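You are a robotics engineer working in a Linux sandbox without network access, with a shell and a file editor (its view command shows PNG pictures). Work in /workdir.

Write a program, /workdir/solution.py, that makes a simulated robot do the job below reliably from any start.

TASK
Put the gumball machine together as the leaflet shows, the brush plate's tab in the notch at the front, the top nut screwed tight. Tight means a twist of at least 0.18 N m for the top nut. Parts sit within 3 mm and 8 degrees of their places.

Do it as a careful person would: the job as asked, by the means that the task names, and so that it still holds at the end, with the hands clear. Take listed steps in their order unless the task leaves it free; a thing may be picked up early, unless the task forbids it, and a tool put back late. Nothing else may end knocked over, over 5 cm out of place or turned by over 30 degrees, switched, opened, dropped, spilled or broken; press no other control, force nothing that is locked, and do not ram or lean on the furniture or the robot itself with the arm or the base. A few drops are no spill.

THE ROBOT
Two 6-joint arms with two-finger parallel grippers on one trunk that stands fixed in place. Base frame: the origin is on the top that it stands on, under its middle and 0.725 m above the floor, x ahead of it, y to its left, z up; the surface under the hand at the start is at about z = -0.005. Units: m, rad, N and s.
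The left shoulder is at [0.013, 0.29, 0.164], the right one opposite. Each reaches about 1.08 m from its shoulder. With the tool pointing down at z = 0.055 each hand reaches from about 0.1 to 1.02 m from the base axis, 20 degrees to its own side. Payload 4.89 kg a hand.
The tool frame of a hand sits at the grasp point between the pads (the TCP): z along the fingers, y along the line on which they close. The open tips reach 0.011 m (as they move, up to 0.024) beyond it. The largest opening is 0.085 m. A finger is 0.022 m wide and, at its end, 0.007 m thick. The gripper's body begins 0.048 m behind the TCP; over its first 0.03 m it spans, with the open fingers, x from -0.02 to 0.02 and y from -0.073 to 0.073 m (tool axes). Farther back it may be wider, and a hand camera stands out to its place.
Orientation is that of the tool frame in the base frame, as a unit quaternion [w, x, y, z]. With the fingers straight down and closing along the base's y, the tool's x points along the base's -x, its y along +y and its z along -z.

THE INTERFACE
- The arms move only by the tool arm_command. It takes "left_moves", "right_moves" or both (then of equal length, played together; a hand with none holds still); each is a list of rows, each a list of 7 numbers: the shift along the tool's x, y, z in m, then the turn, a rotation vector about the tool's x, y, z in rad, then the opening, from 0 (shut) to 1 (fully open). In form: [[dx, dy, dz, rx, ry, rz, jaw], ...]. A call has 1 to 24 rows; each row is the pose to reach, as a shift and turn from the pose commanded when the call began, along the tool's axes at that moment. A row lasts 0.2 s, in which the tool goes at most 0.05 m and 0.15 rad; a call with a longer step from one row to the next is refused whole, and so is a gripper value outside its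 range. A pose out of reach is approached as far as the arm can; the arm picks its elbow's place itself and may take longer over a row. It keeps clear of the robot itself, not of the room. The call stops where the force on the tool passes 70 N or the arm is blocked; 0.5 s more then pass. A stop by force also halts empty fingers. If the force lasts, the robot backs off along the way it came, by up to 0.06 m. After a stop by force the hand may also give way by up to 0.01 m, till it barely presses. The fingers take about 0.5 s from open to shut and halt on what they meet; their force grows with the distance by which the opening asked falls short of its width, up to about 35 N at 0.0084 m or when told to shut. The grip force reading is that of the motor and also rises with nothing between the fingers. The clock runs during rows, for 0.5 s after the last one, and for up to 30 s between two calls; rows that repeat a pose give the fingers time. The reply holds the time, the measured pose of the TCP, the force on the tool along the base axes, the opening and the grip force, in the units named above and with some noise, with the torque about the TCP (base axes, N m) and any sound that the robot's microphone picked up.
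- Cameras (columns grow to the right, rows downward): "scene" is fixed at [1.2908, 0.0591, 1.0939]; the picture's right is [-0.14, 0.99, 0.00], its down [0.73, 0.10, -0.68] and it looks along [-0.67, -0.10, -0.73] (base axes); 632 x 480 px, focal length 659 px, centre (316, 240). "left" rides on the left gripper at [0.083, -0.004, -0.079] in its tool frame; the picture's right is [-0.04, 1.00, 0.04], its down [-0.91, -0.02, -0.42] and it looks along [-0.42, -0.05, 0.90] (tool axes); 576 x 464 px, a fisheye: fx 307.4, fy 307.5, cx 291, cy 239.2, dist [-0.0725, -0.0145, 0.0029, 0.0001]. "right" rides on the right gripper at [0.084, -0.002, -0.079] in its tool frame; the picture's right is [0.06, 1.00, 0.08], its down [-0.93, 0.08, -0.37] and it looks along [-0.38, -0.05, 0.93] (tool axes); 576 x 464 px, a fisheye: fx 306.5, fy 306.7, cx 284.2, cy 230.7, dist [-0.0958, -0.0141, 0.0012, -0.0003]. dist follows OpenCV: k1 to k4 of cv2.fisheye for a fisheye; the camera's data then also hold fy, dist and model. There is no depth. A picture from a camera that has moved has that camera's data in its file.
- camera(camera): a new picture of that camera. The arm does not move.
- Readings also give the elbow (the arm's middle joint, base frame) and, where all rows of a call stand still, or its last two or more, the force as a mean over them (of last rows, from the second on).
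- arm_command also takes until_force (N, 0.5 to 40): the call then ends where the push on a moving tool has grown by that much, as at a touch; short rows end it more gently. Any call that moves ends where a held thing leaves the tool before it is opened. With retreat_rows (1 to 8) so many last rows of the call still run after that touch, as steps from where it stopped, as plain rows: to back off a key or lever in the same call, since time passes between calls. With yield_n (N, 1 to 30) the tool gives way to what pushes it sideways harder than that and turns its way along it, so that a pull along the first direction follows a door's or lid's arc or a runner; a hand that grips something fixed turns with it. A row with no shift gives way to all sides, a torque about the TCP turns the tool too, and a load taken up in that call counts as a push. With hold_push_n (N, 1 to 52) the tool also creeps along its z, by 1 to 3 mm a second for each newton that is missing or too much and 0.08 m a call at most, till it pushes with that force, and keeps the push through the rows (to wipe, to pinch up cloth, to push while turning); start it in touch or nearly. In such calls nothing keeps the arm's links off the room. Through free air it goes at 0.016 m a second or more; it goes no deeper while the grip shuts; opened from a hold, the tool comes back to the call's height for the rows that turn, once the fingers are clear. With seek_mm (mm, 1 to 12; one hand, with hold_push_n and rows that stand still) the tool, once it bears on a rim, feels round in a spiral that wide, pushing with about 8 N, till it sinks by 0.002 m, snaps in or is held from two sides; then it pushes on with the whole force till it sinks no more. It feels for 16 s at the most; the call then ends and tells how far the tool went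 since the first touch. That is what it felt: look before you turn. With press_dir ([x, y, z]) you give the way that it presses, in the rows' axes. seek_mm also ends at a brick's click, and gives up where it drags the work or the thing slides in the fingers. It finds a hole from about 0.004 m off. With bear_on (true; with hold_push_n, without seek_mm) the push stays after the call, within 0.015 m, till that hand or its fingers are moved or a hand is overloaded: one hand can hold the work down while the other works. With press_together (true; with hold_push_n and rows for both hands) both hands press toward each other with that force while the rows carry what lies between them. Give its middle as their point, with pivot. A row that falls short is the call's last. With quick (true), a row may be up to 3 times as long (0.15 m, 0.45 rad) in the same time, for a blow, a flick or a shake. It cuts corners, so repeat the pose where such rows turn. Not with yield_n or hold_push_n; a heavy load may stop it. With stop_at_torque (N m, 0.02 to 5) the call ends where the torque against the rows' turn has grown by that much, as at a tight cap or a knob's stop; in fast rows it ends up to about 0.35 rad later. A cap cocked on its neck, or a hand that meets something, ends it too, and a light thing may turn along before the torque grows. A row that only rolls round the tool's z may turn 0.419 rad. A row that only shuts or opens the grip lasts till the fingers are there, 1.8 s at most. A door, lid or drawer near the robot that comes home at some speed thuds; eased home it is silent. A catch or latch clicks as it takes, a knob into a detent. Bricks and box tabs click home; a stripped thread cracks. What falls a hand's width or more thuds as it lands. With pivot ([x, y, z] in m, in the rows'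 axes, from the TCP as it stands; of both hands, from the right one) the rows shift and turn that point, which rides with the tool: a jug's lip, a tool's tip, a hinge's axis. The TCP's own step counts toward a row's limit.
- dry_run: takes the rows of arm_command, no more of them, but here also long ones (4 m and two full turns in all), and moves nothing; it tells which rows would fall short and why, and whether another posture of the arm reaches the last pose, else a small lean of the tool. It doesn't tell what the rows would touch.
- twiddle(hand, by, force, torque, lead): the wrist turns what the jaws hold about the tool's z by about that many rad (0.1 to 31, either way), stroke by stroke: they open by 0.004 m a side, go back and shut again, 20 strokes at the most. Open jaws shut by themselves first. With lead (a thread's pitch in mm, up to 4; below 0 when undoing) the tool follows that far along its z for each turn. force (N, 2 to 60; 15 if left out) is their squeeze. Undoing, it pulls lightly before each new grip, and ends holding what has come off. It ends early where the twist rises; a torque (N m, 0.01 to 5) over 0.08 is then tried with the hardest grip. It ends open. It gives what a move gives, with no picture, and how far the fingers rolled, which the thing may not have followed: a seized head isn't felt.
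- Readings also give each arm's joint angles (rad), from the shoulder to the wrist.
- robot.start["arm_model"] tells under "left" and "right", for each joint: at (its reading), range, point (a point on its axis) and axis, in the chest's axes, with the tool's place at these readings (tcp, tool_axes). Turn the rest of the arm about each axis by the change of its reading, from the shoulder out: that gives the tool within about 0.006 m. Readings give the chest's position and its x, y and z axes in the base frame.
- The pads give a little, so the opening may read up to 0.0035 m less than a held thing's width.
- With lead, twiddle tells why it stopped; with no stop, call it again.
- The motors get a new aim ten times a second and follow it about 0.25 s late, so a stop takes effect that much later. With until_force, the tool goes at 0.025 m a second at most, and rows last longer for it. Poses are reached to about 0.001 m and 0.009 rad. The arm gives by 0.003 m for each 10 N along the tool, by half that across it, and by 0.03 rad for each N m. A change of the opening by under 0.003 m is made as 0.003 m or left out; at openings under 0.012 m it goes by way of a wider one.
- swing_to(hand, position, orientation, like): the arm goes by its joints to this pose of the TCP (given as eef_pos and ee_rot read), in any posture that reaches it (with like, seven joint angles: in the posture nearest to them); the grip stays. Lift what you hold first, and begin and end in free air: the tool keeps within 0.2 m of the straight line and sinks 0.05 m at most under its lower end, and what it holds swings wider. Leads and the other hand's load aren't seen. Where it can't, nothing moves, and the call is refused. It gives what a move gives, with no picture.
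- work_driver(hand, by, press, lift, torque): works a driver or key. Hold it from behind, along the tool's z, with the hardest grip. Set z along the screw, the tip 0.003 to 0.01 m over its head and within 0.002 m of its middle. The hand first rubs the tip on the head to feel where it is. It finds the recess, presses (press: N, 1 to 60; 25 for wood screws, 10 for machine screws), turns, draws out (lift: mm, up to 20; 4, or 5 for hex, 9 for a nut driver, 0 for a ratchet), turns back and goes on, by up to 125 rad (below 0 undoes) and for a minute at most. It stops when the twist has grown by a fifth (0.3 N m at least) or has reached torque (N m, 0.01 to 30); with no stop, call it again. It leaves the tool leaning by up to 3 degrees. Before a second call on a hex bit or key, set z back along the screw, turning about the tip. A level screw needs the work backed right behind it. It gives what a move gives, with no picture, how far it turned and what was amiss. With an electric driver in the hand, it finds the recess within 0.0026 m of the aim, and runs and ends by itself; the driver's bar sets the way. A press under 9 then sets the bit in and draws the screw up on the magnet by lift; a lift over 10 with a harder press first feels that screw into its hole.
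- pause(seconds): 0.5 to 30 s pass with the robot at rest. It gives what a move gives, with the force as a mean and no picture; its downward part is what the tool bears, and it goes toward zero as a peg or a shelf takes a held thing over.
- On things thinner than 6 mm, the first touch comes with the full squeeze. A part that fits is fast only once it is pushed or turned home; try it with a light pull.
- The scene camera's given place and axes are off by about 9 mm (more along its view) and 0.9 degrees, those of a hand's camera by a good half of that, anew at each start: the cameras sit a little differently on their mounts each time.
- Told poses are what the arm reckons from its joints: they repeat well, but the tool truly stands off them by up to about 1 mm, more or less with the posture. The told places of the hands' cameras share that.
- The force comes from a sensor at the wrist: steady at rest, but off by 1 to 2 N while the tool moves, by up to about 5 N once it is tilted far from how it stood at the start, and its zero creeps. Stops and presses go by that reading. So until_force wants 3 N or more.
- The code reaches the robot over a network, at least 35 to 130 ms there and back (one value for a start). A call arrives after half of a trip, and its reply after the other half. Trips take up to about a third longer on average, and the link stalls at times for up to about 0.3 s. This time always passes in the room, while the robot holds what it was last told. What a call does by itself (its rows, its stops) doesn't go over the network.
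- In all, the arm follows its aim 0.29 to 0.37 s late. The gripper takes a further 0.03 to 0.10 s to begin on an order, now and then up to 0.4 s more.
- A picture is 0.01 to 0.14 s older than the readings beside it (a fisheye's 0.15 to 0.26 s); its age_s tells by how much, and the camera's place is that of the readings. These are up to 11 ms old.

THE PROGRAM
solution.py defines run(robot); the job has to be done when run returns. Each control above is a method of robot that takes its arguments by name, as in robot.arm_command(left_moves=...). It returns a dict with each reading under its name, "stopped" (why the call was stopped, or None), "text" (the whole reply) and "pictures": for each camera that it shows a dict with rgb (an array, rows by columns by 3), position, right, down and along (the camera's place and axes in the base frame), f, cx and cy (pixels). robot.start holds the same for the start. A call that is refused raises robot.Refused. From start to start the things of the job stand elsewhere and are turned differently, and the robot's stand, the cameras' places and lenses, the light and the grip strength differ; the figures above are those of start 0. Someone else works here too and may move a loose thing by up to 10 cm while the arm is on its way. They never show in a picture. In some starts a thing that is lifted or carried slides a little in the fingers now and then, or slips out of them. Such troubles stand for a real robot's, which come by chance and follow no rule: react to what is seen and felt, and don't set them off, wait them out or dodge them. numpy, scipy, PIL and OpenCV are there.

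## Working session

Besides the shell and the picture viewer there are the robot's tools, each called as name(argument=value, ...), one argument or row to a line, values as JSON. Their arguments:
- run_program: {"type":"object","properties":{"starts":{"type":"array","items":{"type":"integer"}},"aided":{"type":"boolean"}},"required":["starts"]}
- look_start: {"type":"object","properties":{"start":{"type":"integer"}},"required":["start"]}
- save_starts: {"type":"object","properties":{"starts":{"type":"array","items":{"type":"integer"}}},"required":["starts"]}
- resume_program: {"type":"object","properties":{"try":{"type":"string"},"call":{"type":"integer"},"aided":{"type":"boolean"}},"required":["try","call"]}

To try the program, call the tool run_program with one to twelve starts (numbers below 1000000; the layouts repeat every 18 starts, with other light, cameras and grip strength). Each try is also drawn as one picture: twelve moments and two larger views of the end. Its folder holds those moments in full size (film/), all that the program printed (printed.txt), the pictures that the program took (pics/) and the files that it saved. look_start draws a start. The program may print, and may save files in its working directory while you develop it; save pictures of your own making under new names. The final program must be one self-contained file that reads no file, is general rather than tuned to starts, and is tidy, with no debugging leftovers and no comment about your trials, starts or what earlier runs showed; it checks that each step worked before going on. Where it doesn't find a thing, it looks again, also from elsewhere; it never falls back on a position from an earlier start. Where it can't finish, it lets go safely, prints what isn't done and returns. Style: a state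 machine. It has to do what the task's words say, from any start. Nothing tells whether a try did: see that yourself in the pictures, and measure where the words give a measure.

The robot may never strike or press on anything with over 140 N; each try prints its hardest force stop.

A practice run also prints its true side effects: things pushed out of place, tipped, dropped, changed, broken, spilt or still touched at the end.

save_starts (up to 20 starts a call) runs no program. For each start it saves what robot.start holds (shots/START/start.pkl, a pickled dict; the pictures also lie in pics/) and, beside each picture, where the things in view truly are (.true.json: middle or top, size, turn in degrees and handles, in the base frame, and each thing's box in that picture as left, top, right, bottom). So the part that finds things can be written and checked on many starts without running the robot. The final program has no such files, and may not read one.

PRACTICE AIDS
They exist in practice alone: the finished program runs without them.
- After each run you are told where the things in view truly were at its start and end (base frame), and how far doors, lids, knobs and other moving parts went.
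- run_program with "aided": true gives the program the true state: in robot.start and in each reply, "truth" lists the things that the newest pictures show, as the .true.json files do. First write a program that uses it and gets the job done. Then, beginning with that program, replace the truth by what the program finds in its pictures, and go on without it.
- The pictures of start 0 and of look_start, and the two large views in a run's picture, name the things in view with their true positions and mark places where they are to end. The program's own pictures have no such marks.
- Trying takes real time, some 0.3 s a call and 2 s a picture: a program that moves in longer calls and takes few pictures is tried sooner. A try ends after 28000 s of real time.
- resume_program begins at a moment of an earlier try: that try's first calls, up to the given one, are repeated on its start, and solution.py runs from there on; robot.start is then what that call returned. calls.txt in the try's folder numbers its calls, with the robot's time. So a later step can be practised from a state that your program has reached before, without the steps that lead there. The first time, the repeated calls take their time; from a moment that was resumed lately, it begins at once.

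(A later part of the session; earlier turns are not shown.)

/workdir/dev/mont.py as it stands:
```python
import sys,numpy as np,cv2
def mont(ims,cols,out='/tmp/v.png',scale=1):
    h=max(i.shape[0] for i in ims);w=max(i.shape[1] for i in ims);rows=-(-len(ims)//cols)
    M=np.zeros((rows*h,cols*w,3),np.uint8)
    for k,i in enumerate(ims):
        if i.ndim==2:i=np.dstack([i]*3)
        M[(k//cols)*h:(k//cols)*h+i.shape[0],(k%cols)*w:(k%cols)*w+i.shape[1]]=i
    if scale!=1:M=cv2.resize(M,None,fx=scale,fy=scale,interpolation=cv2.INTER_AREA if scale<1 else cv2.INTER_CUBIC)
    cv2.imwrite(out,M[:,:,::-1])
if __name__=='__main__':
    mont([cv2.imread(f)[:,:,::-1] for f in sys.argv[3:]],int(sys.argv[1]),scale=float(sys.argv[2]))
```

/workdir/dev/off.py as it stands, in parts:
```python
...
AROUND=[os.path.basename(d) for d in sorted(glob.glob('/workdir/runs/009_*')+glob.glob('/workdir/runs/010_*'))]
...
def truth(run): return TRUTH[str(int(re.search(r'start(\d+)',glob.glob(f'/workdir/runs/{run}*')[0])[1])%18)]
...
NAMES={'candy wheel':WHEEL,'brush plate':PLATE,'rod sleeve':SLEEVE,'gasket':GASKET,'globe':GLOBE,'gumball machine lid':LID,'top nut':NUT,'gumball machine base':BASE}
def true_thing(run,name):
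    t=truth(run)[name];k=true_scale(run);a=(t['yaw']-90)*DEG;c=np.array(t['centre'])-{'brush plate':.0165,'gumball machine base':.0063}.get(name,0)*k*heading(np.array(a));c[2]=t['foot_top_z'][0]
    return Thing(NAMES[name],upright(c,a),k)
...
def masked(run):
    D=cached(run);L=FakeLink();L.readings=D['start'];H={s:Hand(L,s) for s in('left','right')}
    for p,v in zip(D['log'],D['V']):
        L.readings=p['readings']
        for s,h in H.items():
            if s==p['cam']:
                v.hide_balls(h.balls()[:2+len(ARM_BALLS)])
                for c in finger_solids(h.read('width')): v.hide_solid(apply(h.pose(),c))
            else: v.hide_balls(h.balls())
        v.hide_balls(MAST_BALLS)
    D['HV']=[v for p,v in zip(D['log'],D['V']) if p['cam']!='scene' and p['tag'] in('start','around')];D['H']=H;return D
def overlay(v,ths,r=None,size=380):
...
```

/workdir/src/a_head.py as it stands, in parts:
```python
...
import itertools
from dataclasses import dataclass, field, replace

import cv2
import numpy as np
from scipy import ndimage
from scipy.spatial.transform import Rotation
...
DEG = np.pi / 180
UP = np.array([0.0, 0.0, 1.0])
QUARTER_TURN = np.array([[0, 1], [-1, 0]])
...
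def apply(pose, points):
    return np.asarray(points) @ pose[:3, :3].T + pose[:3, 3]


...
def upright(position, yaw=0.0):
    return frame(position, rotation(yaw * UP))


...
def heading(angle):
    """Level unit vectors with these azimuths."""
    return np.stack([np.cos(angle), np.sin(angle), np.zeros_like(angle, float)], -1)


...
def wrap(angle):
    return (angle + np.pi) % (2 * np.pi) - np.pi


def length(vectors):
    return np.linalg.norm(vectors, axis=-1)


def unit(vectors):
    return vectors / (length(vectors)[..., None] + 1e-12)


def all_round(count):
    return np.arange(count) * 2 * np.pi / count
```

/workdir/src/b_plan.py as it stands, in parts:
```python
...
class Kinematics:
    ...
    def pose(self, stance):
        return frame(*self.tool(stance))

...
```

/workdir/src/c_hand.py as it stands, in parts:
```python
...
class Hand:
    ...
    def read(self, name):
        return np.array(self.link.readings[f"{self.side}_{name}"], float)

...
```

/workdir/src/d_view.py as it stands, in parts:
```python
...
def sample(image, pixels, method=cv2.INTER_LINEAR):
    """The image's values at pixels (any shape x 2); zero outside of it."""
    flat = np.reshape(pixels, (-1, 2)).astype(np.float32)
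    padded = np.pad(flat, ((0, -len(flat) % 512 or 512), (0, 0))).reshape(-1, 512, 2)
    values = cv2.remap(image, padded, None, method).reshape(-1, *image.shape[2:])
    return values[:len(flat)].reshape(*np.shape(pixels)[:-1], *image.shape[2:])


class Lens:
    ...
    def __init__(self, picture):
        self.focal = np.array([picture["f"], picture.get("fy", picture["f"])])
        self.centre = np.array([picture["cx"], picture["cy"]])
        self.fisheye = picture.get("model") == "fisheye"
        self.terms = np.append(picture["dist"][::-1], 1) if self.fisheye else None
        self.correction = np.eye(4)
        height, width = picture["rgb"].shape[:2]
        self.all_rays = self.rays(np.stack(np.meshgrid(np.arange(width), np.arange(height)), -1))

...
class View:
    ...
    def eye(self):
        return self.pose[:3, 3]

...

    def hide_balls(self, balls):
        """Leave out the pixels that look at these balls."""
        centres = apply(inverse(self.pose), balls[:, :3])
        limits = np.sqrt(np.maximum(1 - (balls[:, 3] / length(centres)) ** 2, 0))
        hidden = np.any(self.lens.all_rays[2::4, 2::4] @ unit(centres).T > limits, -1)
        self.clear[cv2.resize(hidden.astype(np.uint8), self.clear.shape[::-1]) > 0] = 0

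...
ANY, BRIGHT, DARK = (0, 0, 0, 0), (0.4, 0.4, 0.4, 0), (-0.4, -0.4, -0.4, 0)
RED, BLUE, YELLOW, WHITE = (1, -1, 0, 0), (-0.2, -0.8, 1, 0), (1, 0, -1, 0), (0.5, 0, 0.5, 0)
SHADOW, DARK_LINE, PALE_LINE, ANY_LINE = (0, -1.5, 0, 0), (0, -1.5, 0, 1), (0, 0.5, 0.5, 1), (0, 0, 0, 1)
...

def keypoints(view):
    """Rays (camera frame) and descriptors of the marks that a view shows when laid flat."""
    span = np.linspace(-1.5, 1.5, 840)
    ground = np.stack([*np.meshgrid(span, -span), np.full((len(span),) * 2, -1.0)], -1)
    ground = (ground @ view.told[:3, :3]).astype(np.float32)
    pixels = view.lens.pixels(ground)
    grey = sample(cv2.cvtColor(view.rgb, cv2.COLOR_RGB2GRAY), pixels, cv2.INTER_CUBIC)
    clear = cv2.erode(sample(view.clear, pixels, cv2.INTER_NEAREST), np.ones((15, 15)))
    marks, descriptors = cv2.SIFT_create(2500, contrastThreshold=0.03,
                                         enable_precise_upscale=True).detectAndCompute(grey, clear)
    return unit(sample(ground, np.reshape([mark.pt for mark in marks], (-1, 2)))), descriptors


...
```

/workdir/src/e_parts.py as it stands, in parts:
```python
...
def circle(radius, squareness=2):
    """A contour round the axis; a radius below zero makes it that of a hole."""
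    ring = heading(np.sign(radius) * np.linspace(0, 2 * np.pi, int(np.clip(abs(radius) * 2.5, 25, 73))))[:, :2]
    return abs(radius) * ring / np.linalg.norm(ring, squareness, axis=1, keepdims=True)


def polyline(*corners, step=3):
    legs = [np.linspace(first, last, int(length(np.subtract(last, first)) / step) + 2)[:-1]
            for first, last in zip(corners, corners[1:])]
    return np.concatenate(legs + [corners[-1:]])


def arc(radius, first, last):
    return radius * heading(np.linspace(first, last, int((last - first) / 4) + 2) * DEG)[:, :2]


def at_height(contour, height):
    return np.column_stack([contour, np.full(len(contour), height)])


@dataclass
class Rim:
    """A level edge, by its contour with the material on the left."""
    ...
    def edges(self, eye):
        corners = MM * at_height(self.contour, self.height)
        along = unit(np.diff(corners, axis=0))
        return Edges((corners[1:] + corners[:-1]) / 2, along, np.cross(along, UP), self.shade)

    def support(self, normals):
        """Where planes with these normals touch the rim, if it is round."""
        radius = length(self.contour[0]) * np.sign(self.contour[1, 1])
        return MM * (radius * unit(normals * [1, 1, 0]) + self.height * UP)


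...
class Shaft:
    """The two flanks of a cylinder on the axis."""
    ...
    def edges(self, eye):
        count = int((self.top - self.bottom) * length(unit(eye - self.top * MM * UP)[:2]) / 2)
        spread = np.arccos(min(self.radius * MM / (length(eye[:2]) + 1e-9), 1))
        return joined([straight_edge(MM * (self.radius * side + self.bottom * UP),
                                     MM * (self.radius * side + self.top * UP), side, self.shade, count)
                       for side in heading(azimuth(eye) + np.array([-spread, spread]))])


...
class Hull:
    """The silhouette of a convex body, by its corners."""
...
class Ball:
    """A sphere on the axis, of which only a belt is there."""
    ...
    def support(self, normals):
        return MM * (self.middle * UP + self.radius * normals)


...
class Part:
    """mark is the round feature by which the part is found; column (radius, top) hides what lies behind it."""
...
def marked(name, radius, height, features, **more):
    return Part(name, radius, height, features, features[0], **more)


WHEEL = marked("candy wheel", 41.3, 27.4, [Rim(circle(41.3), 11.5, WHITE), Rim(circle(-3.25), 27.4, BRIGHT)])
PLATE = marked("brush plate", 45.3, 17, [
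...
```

```bash
cd /workdir; python3 - <<'E'
s=open('src/e_parts.py').read()
a=s.index('WHEEL = marked');b=s.index('@dataclass\nclass Thing')
s=s[:a]+'''WHEEL = marked("candy wheel", 41.3, 27.2, [Rim(circle(41.3), 11.3, WHITE), Rim(circle(-3.3), 27.2, BRIGHT)])
PLATE = marked("brush plate", 45.3, 16.9, [
    Rim(circle(-8.25), 16.9, BRIGHT), Rim(circle(12), 16.9, ANY),
    Rim(arc(41.2, -73, -8), 1.8, ANY), Rim(arc(41.2, 8, 73), 1.8, ANY),
    Rim(polyline((41.5, -4.5), (45.2, -4.5), (45.2, 4.5), (41.5, 4.5), step=1.5), 1.8, ANY),
    Rim(polyline((10.6, 39.8), (-2.5, 13.5), step=2), 1.8, ANY),
    Rim(polyline((-2.5, -13.5), (10.6, -39.8), step=2), 1.8, ANY)], column=(12.2, 16.9), keyed=True)
SLEEVE = marked("rod sleeve", 14.3, 80, [
    Rim(circle(14.3), 3.4, YELLOW), Shaft(7.15, 15, 80, YELLOW), Rim(circle(7.15), 80, YELLOW),
    Rim(circle(-3.15), 80, BRIGHT)], column=(7.5, 80))
GASKET = marked("gasket", 54.4, 7.4, [Rim(circle(54.4), 6.6, BLUE), Rim(circle(-46.2), 6.6, BLUE)])
GLOBE = Part("globe", 67, 115, [Ball(63.9, 57.6, 84, DARK_LINE)], Ball(66.7, 57.6, 84, SHADOW))
LID = marked("lid", 52.7, 31, [Rim(circle(52.7), 9, RED), Rim(circle(-3.2), 31, BRIGHT)])
NUT = marked("top nut", 12, 23.6, [Rim(circle(11.05), 23.5, ANY)])
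BODY = np.concatenate([at_height(circle(65.6, 3.8), 1), at_height(circle(65.6, 3.8), 8),
                       at_height(circle(58.3, 4.1), 68.3)])
BASE = Part("base", 82, 227, [Rim(circle(43.95), 93.3, PALE_LINE), Shaft(2.8, 150, 227, ANY),
                              Rim(circle(2.45), 226.5, ANY), Hull(BODY, RED)], Rim(circle(42.3), 93.3, RED), keyed=True)


'''+s[b:]
open('src/e_parts.py','w').write(s)
E
cat > src/f_find.py <<'E'


# ---------------------------------------------------------------------------------------------
# The search for things on the table
# ---------------------------------------------------------------------------------------------

MAP_CORNER, MAP_CELL, MAP_SHAPE = np.array([-0.3, -1.2]), 0.003, (500, 800)


def votes(view, part, scale, table):
    """A map of the table: each edge in the view votes for the place where the part's mark would touch it."""
    shade = np.float32(part.mark.shade[:3])
    image = view.smooth @ (shade if shade.any() else np.float32(NOT_GREEN[:3]))
    slopes = np.dstack([cv2.Sobel(image, -1, 1, 0), cv2.Sobel(image, -1, 0, 1)])
    rows, columns = np.nonzero(cv2.Canny(*np.int16(slopes).transpose(2, 0, 1).copy(), 12, 20, L2gradient=True)
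                               * view.clear)
    pixels, outward = np.column_stack([columns, rows]), -unit(slopes[rows, columns])
    rays = view.rays(pixels)
    normals = unit(np.cross(view.rays(pixels + outward @ QUARTER_TURN), rays))
    starts = view.eye - scale * part.mark.support(normals)
    distances = (table - starts[:, 2]) / np.minimum(rays[:, 2], -0.01)
    cells = (starts[:, :2] + distances[:, None] * rays[:, :2] - MAP_CORNER) / MAP_CELL
    tally = np.histogram2d(*cells.T, MAP_SHAPE, [(-0.5, size - 0.5) for size in MAP_SHAPE], weights=distances)[0]
    return np.float32(tally) / view.lens.focal[0]


def likely_places(views, part, scale, table, count):
    tally = sum(votes(view, part, scale, table) for view in views)
    width = 1 + length(part.mark.support(np.eye(3))[0, :2]) / 0.06
    tally = cv2.GaussianBlur(tally, (0, 0), width) - cv2.GaussianBlur(tally, (0, 0), 4 * width)
    peaks = np.argwhere((tally == cv2.dilate(tally, np.ones((9, 9)))) & (tally > 0))
    peaks = peaks[np.argsort(-tally[tuple(peaks.T)])[:count]]
    return at_height(MAP_CORNER + MAP_CELL * peaks, table), tally[tuple(peaks.T)]
E
sed -i 's/^SHADOW, DARK_LINE, PALE_LINE, ANY_LINE = .*/SHADOW, NOT_GREEN, DARK_LINE, PALE_LINE = (0, -1.5, 0, 0), (1, -1.8, 1, 0), (0, -1.5, 0, 1), (0, 0.5, 0.5, 1)/' src/d_view.py
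cat > /tmp/a.py <<'E'
exec(open('/workdir/dev/off.py').read())
print([n[-5:] for n in NAMES])
for r in AROUND:
    D=masked(r);o=[];t0=time.time()
    for n in NAMES:
        if n not in truth(r): continue
        t=true_thing(r,n);P,s=likely_places(D['HV'],t.part,1.06 if n in('gasket','gumball machine lid','candy wheel','gumball machine base') else t.scale,-.005,30);d=length((P-t.position)[:,:2]);i=np.flatnonzero(d<.012)
        o.append('%2d %4.1f %4.1f'%(i[0],s[i[0]]/s[d>.03][0],d[i[0]]*1e3) if len(i) else '     --     ')
    print(r[9:].rjust(3),'%.2f'%t.scale,'|'.join(o),'%.1fs'%(time.time()-t0))
E
python3 /tmp/a.py
```

```text
['wheel', 'plate', 'leeve', 'asket', 'globe', 'e lid', 'p nut', ' base']
108 1.02  0  1.9  2.0| 1  1.0  3.2| 0  2.2  1.0| 0  7.6  3.0| 0  2.4  2.2| 0  4.5  3.6| 0  1.2  3.2| 0  1.4  3.4 1.1s
109 1.07  0  1.7  2.0| 3  0.7  1.5| 0  4.3  1.4| 0  2.6  2.0| 0  2.8  2.2| 0  3.8  1.0| 3  0.8  3.6| 0  3.0  1.6 0.9s
110 1.10  0  1.3  2.2| 3  0.6  2.3| 0  3.8  1.0| 0  5.0  2.2| 0  2.1  0.0| 0  2.5  1.4| 0  2.0  2.0| 0  1.5  1.9 1.0s
111 1.04  0  2.2  1.0|12  0.3  2.8| 0  2.5  2.8| 0  7.4  1.0| 0  1.9  3.6| 0  2.4  1.4| 0  1.3  1.0| 0  1.4  3.0 1.0s
112 1.06  0  2.7  2.2| 2  0.9  3.1| 0  3.1  1.0| 0  2.6  5.0| 0  3.5  2.0| 0  1.8  3.0| 0  2.1  2.2| 0  2.5  1.6 0.9s
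113 0.99  0  1.3  2.2|     --     | 0  4.1  1.4| 0  8.3  2.0| 0  1.5  1.4| 0  3.8  0.0| 2  0.7  1.0| 0  1.4  2.6 0.9s
114 1.00  0  2.0  1.0| 0  1.1  1.9| 0  2.8  1.4| 0  3.3  1.0| 0  5.1  2.0| 0  2.2  2.0| 1  1.0  1.4| 0  1.6  2.4 0.9s
115 0.99  0  1.5  0.0| 8  0.5  4.7| 0  2.7  2.0| 2  0.5  3.2| 0  4.6  1.4| 0  1.5  1.0| 2  0.8  2.2 1.1s
116 1.03  0  1.8  2.0| 1  0.9  2.7| 8  0.4  2.0| 0  2.4  3.0| 0  2.6  2.2| 0  1.1  2.2| 3  0.7  1.0| 0  1.2  0.4 1.0s
117 1.10  0  2.4  2.0| 3  0.8  1.9| 0  3.9  1.0| 0  5.2  2.0| 0  3.2  1.4| 0  2.3  1.0| 0  2.9  1.0| 0  4.0  1.6 1.1s
118 1.14  0  2.4  4.1| 3  0.7  4.2| 0  3.6  1.0| 0  1.8  2.8| 0  3.9  2.0| 0  1.3  1.0| 0  2.4  1.0| 0  3.1  2.1 0.9s
119 1.09  0  2.6  1.4| 2  0.9  1.9| 0  1.9  1.0| 0  3.0  1.0| 0  2.6  1.0| 0  1.4  1.0| 0  2.0  2.2| 0  2.6  0.9 1.2s
120 1.01  0  2.2  2.2| 8  0.3  4.0| 0  2.3  1.0| 0  5.8  2.8| 0  2.3  0.0| 0  2.7  2.0| 0  2.0  1.0| 1  0.9  2.2 0.9s
121 1.01  0  2.2  0.0| 3  0.8  0.7| 0  2.3  1.4| 0  5.1  1.4| 0  5.3  1.4| 0  1.9  1.0| 0  1.5  0.0| 0  1.6  2.7 1.0s
122 1.10  1  0.7  3.6| 7  0.6  1.7| 0  2.8  3.2| 0 15.0  1.0| 0  2.5  2.2| 0  1.8  1.4| 2  0.6  1.4| 0  2.3  0.8 1.1s
123 1.11  0  3.5  3.0| 3  0.6  0.6| 0  2.8  2.8| 0  4.0  2.2| 0  6.2  3.2| 0  1.8  2.8| 0  1.5  2.8| 0  1.9  1.7 0.9s
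124 0.99  0  1.7  2.2| 4  0.6  0.9| 0  2.7  2.2| 1  0.9  1.4| 0  2.4  1.4| 1  0.8  1.4| 2  0.8  1.0| 4  0.8  3.5 1.0s
125 1.02  0  2.2  1.4| 3  0.7  1.7| 0  2.7  1.0| 0  4.6  1.4| 0  3.2  0.0| 0  1.9  1.0| 0  1.9  1.0| 0  2.2  1.9 0.9s
  8 1.03  2  0.9  3.6| 5  0.7  2.1|     --     | 0  2.0  3.0| 0  3.6  1.4| 0  1.0  5.4| 3  0.7  4.0| 1  1.0  4.6 0.9s
```

```bash
cd /workdir; cat > /tmp/a.py <<'E'
exec(open('/workdir/dev/off.py').read())
def masks(view):
    rays=view.lens.all_rays@view.pose[:3,:3].T
    g=view.eye[:2]-rays[...,:2]*view.eye[2]/np.minimum(rays[...,2:],-.01)
    zone=(g[...,0]>0)&(g[...,0]<.75)&(abs(g[...,1])<.7)&(view.clear>0)
    lg=np.log(cv2.GaussianBlur(view.smooth,(0,0),1)+8)
    ch=np.dstack([lg[...,1]-(lg[...,0]+lg[...,2])/2,(lg[...,0]-lg[...,2])/2])
    if zone.sum()<500: return np.zeros_like(view.rgb)
    z=ch[zone];hi=z[:,0]>=np.percentile(z[:,0],50);m=np.median(z[hi],0);b=np.median(lg[zone][hi].mean(-1))
    tab=(ch[...,0]>.6*m[0])&(abs(ch[...,1]-m[1])<.04+.35*ch[...,0])
    pap=~tab&(lg.min(-1)>b-.15)&(abs(ch[...,1]-m[1])<.15)
    o=view.rgb//3;o[tab,1]=150;o[pap]=255;o[view.clear==0]=(60,0,60);cv2.putText(o,'%.2f %.2f'%tuple(m),(200,450),0,1.2,(255,255,0),2);return o
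ims=[]
for r in('009_start108','009_start115','010_start116','008'):
    D=masked(r);V=[D['HV'][i] for i in(2,3,4,6,7,9,11)]
    ims+=[v.rgb for v in V]+[masks(v) for v in V]
mont(ims,7,scale=.39)
E
rm -f /tmp/v.png; python3 /tmp/a.py
```

```text
(no output)
```

View /tmp/v.png

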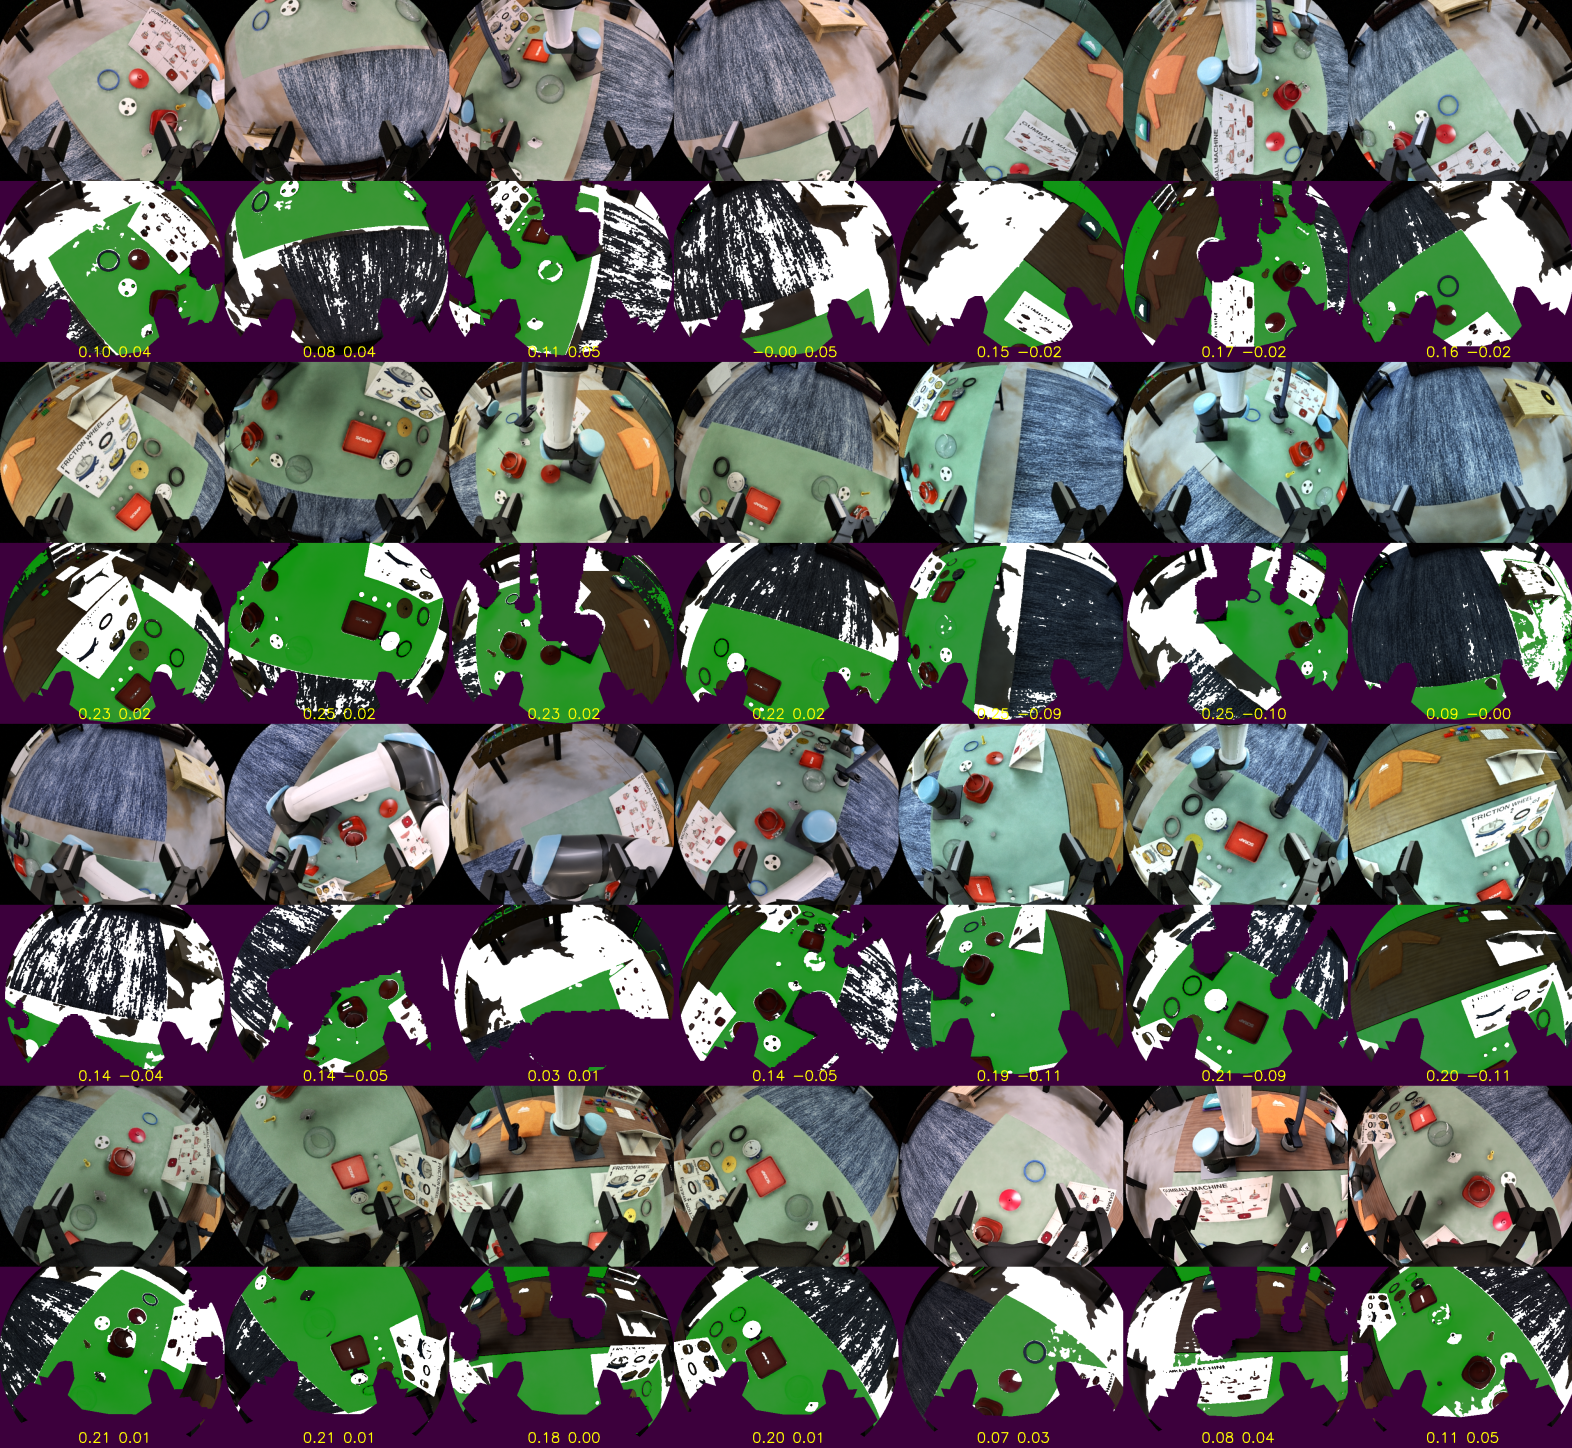

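```bash
cd /workdir; python3 - <<'E'
s=open('src/d_view.py').read()
s=s.replace('''        self.correction = np.eye(4)
''','''        self.correction = np.eye(4)
        self.table_tone = None
''')
s=s.replace('''    def hide_balls(self, balls):''','''    @cached_property
    def tones(self):
        """For each pixel, on a log scale: how green, how warm and how bright it is."""
        logs = np.log(cv2.GaussianBlur(self.smooth, (0, 0), 1) + 8)
        return logs @ np.float32([[-0.5, 0.5, 0.33], [1, 0, 0.34], [-0.5, -0.5, 0.33]])

    @cached_property
    def table(self):
        """Which pixels have the colour of the table."""
        green, warm = self.tones[..., 0], self.tones[..., 1] - self.lens.table_tone[1]
        return np.uint8((green > 0.5 * self.lens.table_tone[0]) & (np.abs(warm) < 0.04 + 0.35 * green))

    @cached_property
    def paper(self):
        """How much each pixel looks like a printed white sheet, from 0 to 1."""
        green, warm, bright = np.moveaxis(self.tones - self.lens.table_tone, -1, 0)
        white = np.clip((bright + 0.15) / 0.3, 0, 1) * (green < -0.4 * self.lens.table_tone[0])
        white = cv2.morphologyEx(np.float32(white * (np.abs(warm - 0.02) < 0.09)), cv2.MORPH_OPEN, np.ones((3, 3)))
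        return cv2.morphologyEx(white, cv2.MORPH_CLOSE, cv2.getStructuringElement(cv2.MORPH_ELLIPSE, (21, 21)))

    def hide_balls(self, balls):''')
s=s.replace('''def keypoints(view):''','''def calibrate_colour(views):
    """Learn the tone in which a camera shows the table: the greenest wide area below it."""
    tones = np.concatenate([view.tones[(view.lens.all_rays @ view.pose[2, :3] < -0.65) & (view.clear > 0)]
                            for view in views])
    views[0].lens.table_tone = np.median(tones[tones[:, 0] > 0.5 * np.percentile(tones[:, 0], 95)], 0)


def keypoints(view):''')
open('src/d_view.py','w').write(s)
s=open('src/a_head.py').read()
s=s.replace("field, replace\n","field, replace\nfrom functools import cached_property\n")
open('src/a_head.py','w').write(s)
s=open('dev/off.py').read()
s=s.replace("    D['HV']=[v for","    for c in('left','right'): calibrate_colour([v for p,v in zip(D['log'],D['V']) if p['cam']==c and p['tag'] in('start','around')])\n    D['HV']=[v for")
open('dev/off.py','w').write(s)
E
cat >> src/f_find.py <<'E'


@dataclass
class Leaflet:
    """A leaning sheet on a stand: x, y, the azimuth that it faces, and its width."""
    x: float
    y: float
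    facing: float
    width: float

    SECTION = np.array([(0.229, 0, 0), (-0.135, 0, 0.632), (-0.229, 0, 0)])     # in widths
    FACE = 0.729

    def border(self, margin):
        """Points that run round the sheet, so far outside of its edges."""
        side, top = 0.5 + margin / self.width, 1 + margin / (self.FACE * self.width)
        across, up = polyline((-side, 1 - top), (side, 1 - top), (side, top), (-side, top), (-side, 1 - top),
                              step=0.13).T[..., None] if False else np.concatenate(
            [np.linspace(a, b, 9)[1:-1] for a, b in itertools.pairwise(
                [(-side, 1 - top), (side, 1 - top), (side, top), (-side, top), (-side, 1 - top)])]).T[..., None]
        points = self.SECTION[0] + up * (self.SECTION[1] - self.SECTION[0]) + across * np.eye(3)[1]
        return apply(upright((self.x, self.y, -0.005), self.facing), self.width * points)

    def corners(self):
        points = np.concatenate([self.SECTION + (0, side, 0) for side in (-0.5, 0.5)])
        return apply(upright((self.x, self.y, -0.005), self.facing), self.width * points)

    def planes(self):
        slopes = np.array([0, 30, 60, 90, 120, 145, 171.5])[:, None] * DEG
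        normals = np.concatenate([np.cos(slopes) * heading(self.facing) + np.sin(slopes) * UP,
                                  heading(self.facing + np.array([-1, 1]) * np.pi / 2)])
        return np.column_stack([normals, np.max(self.corners() @ normals.T, 0)])

    def contrast(self, views, margin):
        """How much more like paper the views look just inside of its edges than just outside."""
        points, total, count = np.array([self.border(-margin), self.border(margin)]), 0, 20
        for view in views:
            pixels = view.pixels(points)
            clear = sample(view.clear, pixels, cv2.INTER_NEAREST).all(0)
            inside, outside = sample(view.paper, pixels)[:, clear]
            total, count = total + np.sum(inside - outside), count + clear.sum()
        return total / count


def find_leaflets(views):
    cell = 0.02
    grid = MAP_CORNER - 0.2 + cell * np.moveaxis(np.indices((85, 140)), 0, -1)
    layers = []
    for height in np.arange(-0.04, 0.33, cell):
        pixels = [view.pixels(np.insert(grid, 2, height, -1)) for view in views]
        clear = np.array([sample(view.clear, at, cv2.INTER_NEAREST) for view, at in zip(views, pixels)])
        paper = np.array([sample(view.paper, at) for view, at in zip(views, pixels)])
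        layers.append((np.sum(clear * paper, 0) / (clear.sum(0) + 0.5)) ** 2)
    scores = np.array([sum(-np.sign(margin) * np.roll(layers[z + 2], (-x, -y), (0, 1)) for margin in (-0.035, 0.035)
                           for x, y, z in np.rint(Leaflet(0, 0, facing, 0.42).border(margin) / cell).astype(int))
                       for facing in all_round(48)])
    peaks = np.argwhere(scores == ndimage.maximum_filter(scores, 7, mode="wrap"))
    fits = []
    for turn, row, column in peaks[np.argsort(-scores[tuple(peaks.T)])[:10]]:
        values = np.array([*grid[row, column], all_round(48)[turn], 0.42])
        for margin in (0.025, 0.01):
            fit = optimize.minimize(
                lambda values: -Leaflet(*values).contrast(views, margin), values, method="Nelder-Mead",
                options=dict(initial_simplex=values + margin * np.eye(5, 4, -1) * [1, 1, 4, 1], maxfev=70))
            values = fit.x
        fits.append((-fit.fun, Leaflet(*values)))
    return sorted(fits, key=lambda fit: -fit[0])
E
sed -i 's/^from scipy import ndimage/from scipy import ndimage, optimize/' src/a_head.py
cat > /tmp/a.py <<'E'
exec(open('/workdir/dev/off.py').read())
for r in AROUND+['006','008']:
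    D=masked(r);o=[];t0=time.time();F=find_leaflets(D['HV']);L=[t for n,t in truth(r).items() if 'leaflet' in n];kept=[]
    for s,l in F:
        if any(np.hypot(l.x-k.x,l.y-k.y)<.1 for k in kept): continue
        kept.append(l)
        m=[t for t in L if np.hypot(l.x-t['centre'][0],l.y-t['centre'][1])<.1]
        o.append('%.2f '%s+('T(%.0f %.0f %.0fd %.0f)'%((l.x-m[0]['centre'][0])*1e3,(l.y-m[0]['centre'][1])*1e3,wrap(l.facing-(m[0]['yaw']-90)*DEG)/DEG,(l.width-m[0]['size'][0])*1e3) if m else '(%.2f %.2f w%.2f)'%(l.x,l.y,l.width)))
    print(r[-3:],len(L),' | '.join(o[:4]),'%.1fs'%(time.time()-t0))
E
python3 /tmp/a.py
```

```text
108 1 0.69 T(5 0 0d -4) | 0.25 (0.48 -0.60 w0.43) | 0.17 (-0.07 1.14 w0.37) | 0.16 (-0.00 1.26 w0.34) 1.7s
109 1 0.72 T(1 0 -0d 8) | 0.32 (0.85 -0.63 w0.46) | 0.29 (0.43 -0.71 w0.42) | 0.13 (0.43 -1.22 w0.43) 1.7s
110 1 0.62 T(5 -2 1d 3) | 0.32 (0.48 -0.65 w0.43) | 0.18 (0.25 -0.60 w0.41) | 0.16 (0.67 -0.88 w0.43) 1.7s
111 1 0.63 T(5 -7 -1d 1) | 0.41 (-0.40 0.07 w0.40) | 0.16 (0.37 -0.78 w0.43) | 0.13 (0.14 -0.57 w0.41) 1.7s
112 1 0.42 (0.23 0.46 w0.45) | 0.35 T(5 20 1d 18) | 0.28 (0.25 -0.60 w0.40) | 0.21 (0.98 -0.86 w0.39) 1.7s
113 1 0.75 T(3 -2 -1d 10) | 0.27 (-0.35 0.02 w0.43) | 0.20 (0.30 -0.62 w0.46) | 0.18 (0.51 -0.57 w0.41) 1.7s
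114 2 0.54 T(-3 -13 -1d 29) | 0.53 T(2 5 1d 6) | 0.30 (0.64 -0.85 w0.37) | 0.22 (0.29 -0.55 w0.44) 1.7s
115 1 0.68 T(-1 1 0d 12) | 0.32 (-0.13 0.16 w0.43) | 0.20 (0.63 1.11 w0.43) | 0.20 (0.48 1.03 w0.43) 1.6s
116 2 0.69 T(0 0 1d 11) | 0.60 T(-2 2 1d 1) | 0.34 (0.59 -0.13 w0.42) | 0.30 (0.46 -0.14 w0.44) 1.7s
117 1 0.67 T(-0 -1 1d 5) | 0.36 (-0.35 0.08 w0.43) | 0.15 (-0.29 -0.01 w0.44) | 0.15 (0.26 -0.58 w0.40) 1.7s
118 1 0.63 T(2 -2 -0d 14) | 0.53 (0.32 0.59 w0.45) | 0.30 (0.27 -0.54 w0.43) | 0.17 (0.27 0.71 w0.41) 1.7s
119 1 0.60 (0.32 0.51 w0.43) | 0.47 T(1 4 2d 6) | 0.23 (0.19 0.71 w0.39) | 0.23 (0.96 -0.87 w0.44) 1.8s
120 1 0.71 T(-1 2 0d 11) | 0.46 (0.61 -0.43 w0.48) | 0.27 (0.64 -0.33 w0.40) | 0.20 (0.69 -0.51 w0.39) 1.7s
121 1 0.57 T(0 4 0d 4) | 0.52 (0.23 0.61 w0.46) | 0.31 (0.41 -0.51 w0.41) | 0.24 (0.30 -0.33 w0.43) 1.8s
122 1 0.73 T(4 -3 -1d 4) | 0.37 (-0.40 0.13 w0.45) | 0.18 (0.16 -0.66 w0.40) | 0.18 (0.29 -0.84 w0.43) 1.7s
123 0 0.69 (0.65 0.54 w0.45) | 0.55 (0.58 -0.35 w0.45) | 0.19 (0.01 1.19 w0.44) | 0.18 (0.53 1.15 w0.46) 1.7s
124 1 0.65 T(2 1 -0d 2) | 0.28 (-0.18 0.06 w0.45) | 0.27 (-0.16 0.20 w0.44) | 0.26 (-0.34 -0.14 w0.44) 1.7s
125 1 0.70 T(0 -3 1d 8) | 0.53 (0.29 0.47 w0.42) | 0.28 (0.20 -0.35 w0.42) | 0.26 (0.19 0.36 w0.40) 1.6s
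rt8 2 0.73 T(-2 6 0d 5) | 0.42 T(-3 -7 1d 4) | 0.25 (0.59 -0.13 w0.39) | 0.24 (0.60 0.00 w0.42) 1.7s
006 2 0.60 T(2 -2 -0d 14) | 0.59 T(-1 -8 -1d 12) | 0.21 (0.35 0.77 w0.39) | 0.19 (0.30 -0.52 w0.41) 1.6s
008 2 0.49 T(4 4 2d -0) | 0.38 T(7 -18 2d 20) | 0.21 (0.26 0.59 w0.43) | 0.21 (0.21 -0.35 w0.40) 1.6s
```

```bash
cd /workdir; python3 - <<'E'
s=open('src/d_view.py').read()
s=s.replace("white = np.clip((bright + 0.15) / 0.3, 0, 1) * (green < -0.4 * self.lens.table_tone[0])","white = np.clip((bright + 0.5) / 0.5, 0, 1) * (green < -0.4 * self.lens.table_tone[0])")
open('src/d_view.py','w').write(s)
s=open('src/f_find.py').read()
a=s.index('    def border(self');b=s.index('    def corners')
s=s[:a]+'''    def border(self, margin):
        """Points (4 x 7) that run round the sheet, so far outside of its edges."""
        side, top = 0.5 + margin / self.width, 1 + margin / (self.FACE * self.width)
        corners = np.array([(-side, 1 - top), (side, 1 - top), (side, top), (-side, top)])
        across, up = np.linspace(corners, np.roll(corners, -1, 0), 9)[1:-1].T[..., None]
        points = self.SECTION[0] + up * (self.SECTION[1] - self.SECTION[0]) + across * np.eye(3)[1]
        return apply(upright((self.x, self.y, -0.005), self.facing), self.width * points)

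'''+s[b:]
a=s.index('        points, total, count =');b=s.index('def find_leaflets')
s=s[:a]+'''        points, total, count = np.array([self.border(-margin), self.border(margin)]), 0, 4
        for view in views:
            pixels = view.pixels(points)
            clear = sample(view.clear, pixels, cv2.INTER_NEAREST).all(0)
            inside, outside = sample(view.paper, pixels) * clear
            total, count = total + np.sum(inside - outside, 1), count + clear.sum(1)
        return total / count


'''+s[b:]
s=s.replace(".border(margin) / cell).astype(int))",".border(margin) / cell).astype(int).reshape(-1, 3))").replace("contrast(views, margin), values","contrast(views, margin).mean(), values")
open('src/f_find.py','w').write(s)
E
cat > /tmp/a.py <<'E'
exec(open('/workdir/dev/off.py').read())
for r in AROUND+['006','008']:
    D=masked(r);o=[];t0=time.time();F=find_leaflets(D['HV']);L=[t for n,t in truth(r).items() if 'leaflet' in n];kept=[]
    for s,l in F:
        if any(np.hypot(l.x-k.x,l.y-k.y)<.25 for k in kept): continue
        kept.append(l)
        m=[t for t in L if np.hypot(l.x-t['centre'][0],l.y-t['centre'][1])<.1]
        o.append('%.2f %s'%(s,''.join(map(str,np.clip(l.contrast(D['HV'],.01)*10,0,9).astype(int))))+('T(%.0f %.0f %.0fd %.0f)'%((l.x-m[0]['centre'][0])*1e3,(l.y-m[0]['centre'][1])*1e3,wrap(l.facing-(m[0]['yaw']-90)*DEG)/DEG,(l.width-m[0]['size'][0])*1e3) if m else '(%.2f %.2f)'%(l.x,l.y)))
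    print(r[-3:],len(L),' | '.join(o[:3]))
E
python3 /tmp/a.py
```

```text
108 1 0.75 8866T(-0 1 1d 10) | 0.29 6040(0.69 -0.79) | 0.29 8020(0.85 -0.59)
109 1 0.70 9873T(0 0 -1d 8) | 0.29 7030(0.87 -0.62) | 0.14 0032(0.42 -1.24)
110 1 0.67 8764T(3 -1 1d 12) | 0.20 0043(0.49 -1.24) | 0.19 1130(-0.30 0.09)
111 1 0.75 9775T(5 -4 1d 6) | 0.14 0301(0.69 -0.99) | 0.13 0300(0.70 -1.24)
112 1 0.43 8521(0.23 0.49) | 0.30 5222T(7 11 4d 16) | 0.20 2140(0.64 -0.95)
113 1 0.75 9676T(5 -2 -0d 10) | 0.33 8040(0.95 -0.57) | 0.26 5022(-0.34 0.01)
114 2 0.51 8622T(1 -5 -1d 11) | 0.49 7633T(1 2 1d 13) | 0.23 3220(0.66 -0.84)
115 1 0.62 8835T(1 3 1d 14) | 0.42 5442(-0.12 0.15) | 0.18 0302(0.44 1.31)
116 2 0.68 8665T(0 2 1d 8) | 0.57 8571T(-3 3 1d 1) | 0.24 2042(0.38 1.28)
117 1 0.68 7765T(-1 1 0d 5) | 0.43 7504(-0.34 0.08) | 0.14 3100(0.58 -0.98)
118 1 0.56 9731T(3 1 -0d 13) | 0.44 7612(0.32 0.59) | 0.28 8010(0.65 -0.84)
119 1 0.54 8632(0.32 0.51) | 0.45 6631T(5 4 0d 3) | 0.22 3120(0.95 -0.93)
120 1 0.68 9764T(-2 -0 0d 10) | 0.33 8012(0.20 0.99) | 0.27 3411(0.59 -0.40)
121 1 0.50 8623(0.24 0.61) | 0.49 8631T(-0 4 1d 2) | 0.30 9020(0.77 -0.75)
122 1 0.68 8772T(-1 3 -0d 3) | 0.18 1004(-0.33 0.11) | 0.09 1101(0.21 1.13)
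123 0 0.67 9565(0.65 0.53) | 0.56 7633(0.59 -0.35) | 0.17 1120(0.49 1.16)
124 1 0.62 7736T(-1 1 -1d 7) | 0.51 7650(-0.17 0.06) | 0.29 0523(0.42 1.24)
125 1 0.70 9656T(1 1 1d 9) | 0.59 8672(0.29 0.47) | 0.17 4100(-0.09 -0.91)
rt8 2 0.73 8775T(-1 4 1d 10) | 0.37 5350T(-6 -11 1d 1) | 0.16 1022(0.88 1.18)
006 2 0.56 8742T(1 -7 0d 16) | 0.56 8543T(2 2 1d 15) | 0.15 1121(0.16 0.80)
008 2 0.64 8762T(-1 0 -0d 10) | 0.45 6622T(6 12 3d -7) | 0.15 2011(-0.36 0.98)
```

```bash
cd /workdir; cat > /tmp/a.py <<'E'
exec(open('/workdir/dev/off.py').read())
ims=[]
for r,I in(('009_start112',(4,9,10)),('009_start115',(2,4,9)),('010_start120',(8,9,10))):
    D=masked(r);F=find_leaflets(D['HV']);kept=[]
    for s,l in F:
        if s>.25 and not any(np.hypot(l.x-k.x,l.y-k.y)<.25 for k in kept): kept.append(l)
    V=sorted(D['HV'],key=lambda v:-sum(sample(v.clear,v.pixels(l.border(0))).sum()*(1+i) for i,l in enumerate(kept)))[:3]
    for v in V:
        im=v.rgb.copy();cv2.drawContours(im,cv2.findContours(np.uint8(v.paper>.5),cv2.RETR_LIST,cv2.CHAIN_APPROX_NONE)[0],-1,(0,0,255))
        for l in kept:
            for p in v.pixels(l.border(0).reshape(-1,3)): cv2.circle(im,tuple(p.astype(int).tolist()),2,(255,0,255),-1)
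            for p in v.pixels(l.corners()): cv2.circle(im,tuple(p.astype(int).tolist()),3,(255,255,0),-1)
        ims.append(im)
mont(ims,3,scale=.85)
E
rm -f /tmp/v.png; python3 /tmp/a.py
```

```text
/tmp/a.py:7: RuntimeWarning: overflow encountered in scalar negative
  V=sorted(D['HV'],key=lambda v:-sum(sample(v.clear,v.pixels(l.border(0))).sum()*(1+i) for i,l in enumerate(kept)))[:3]
```

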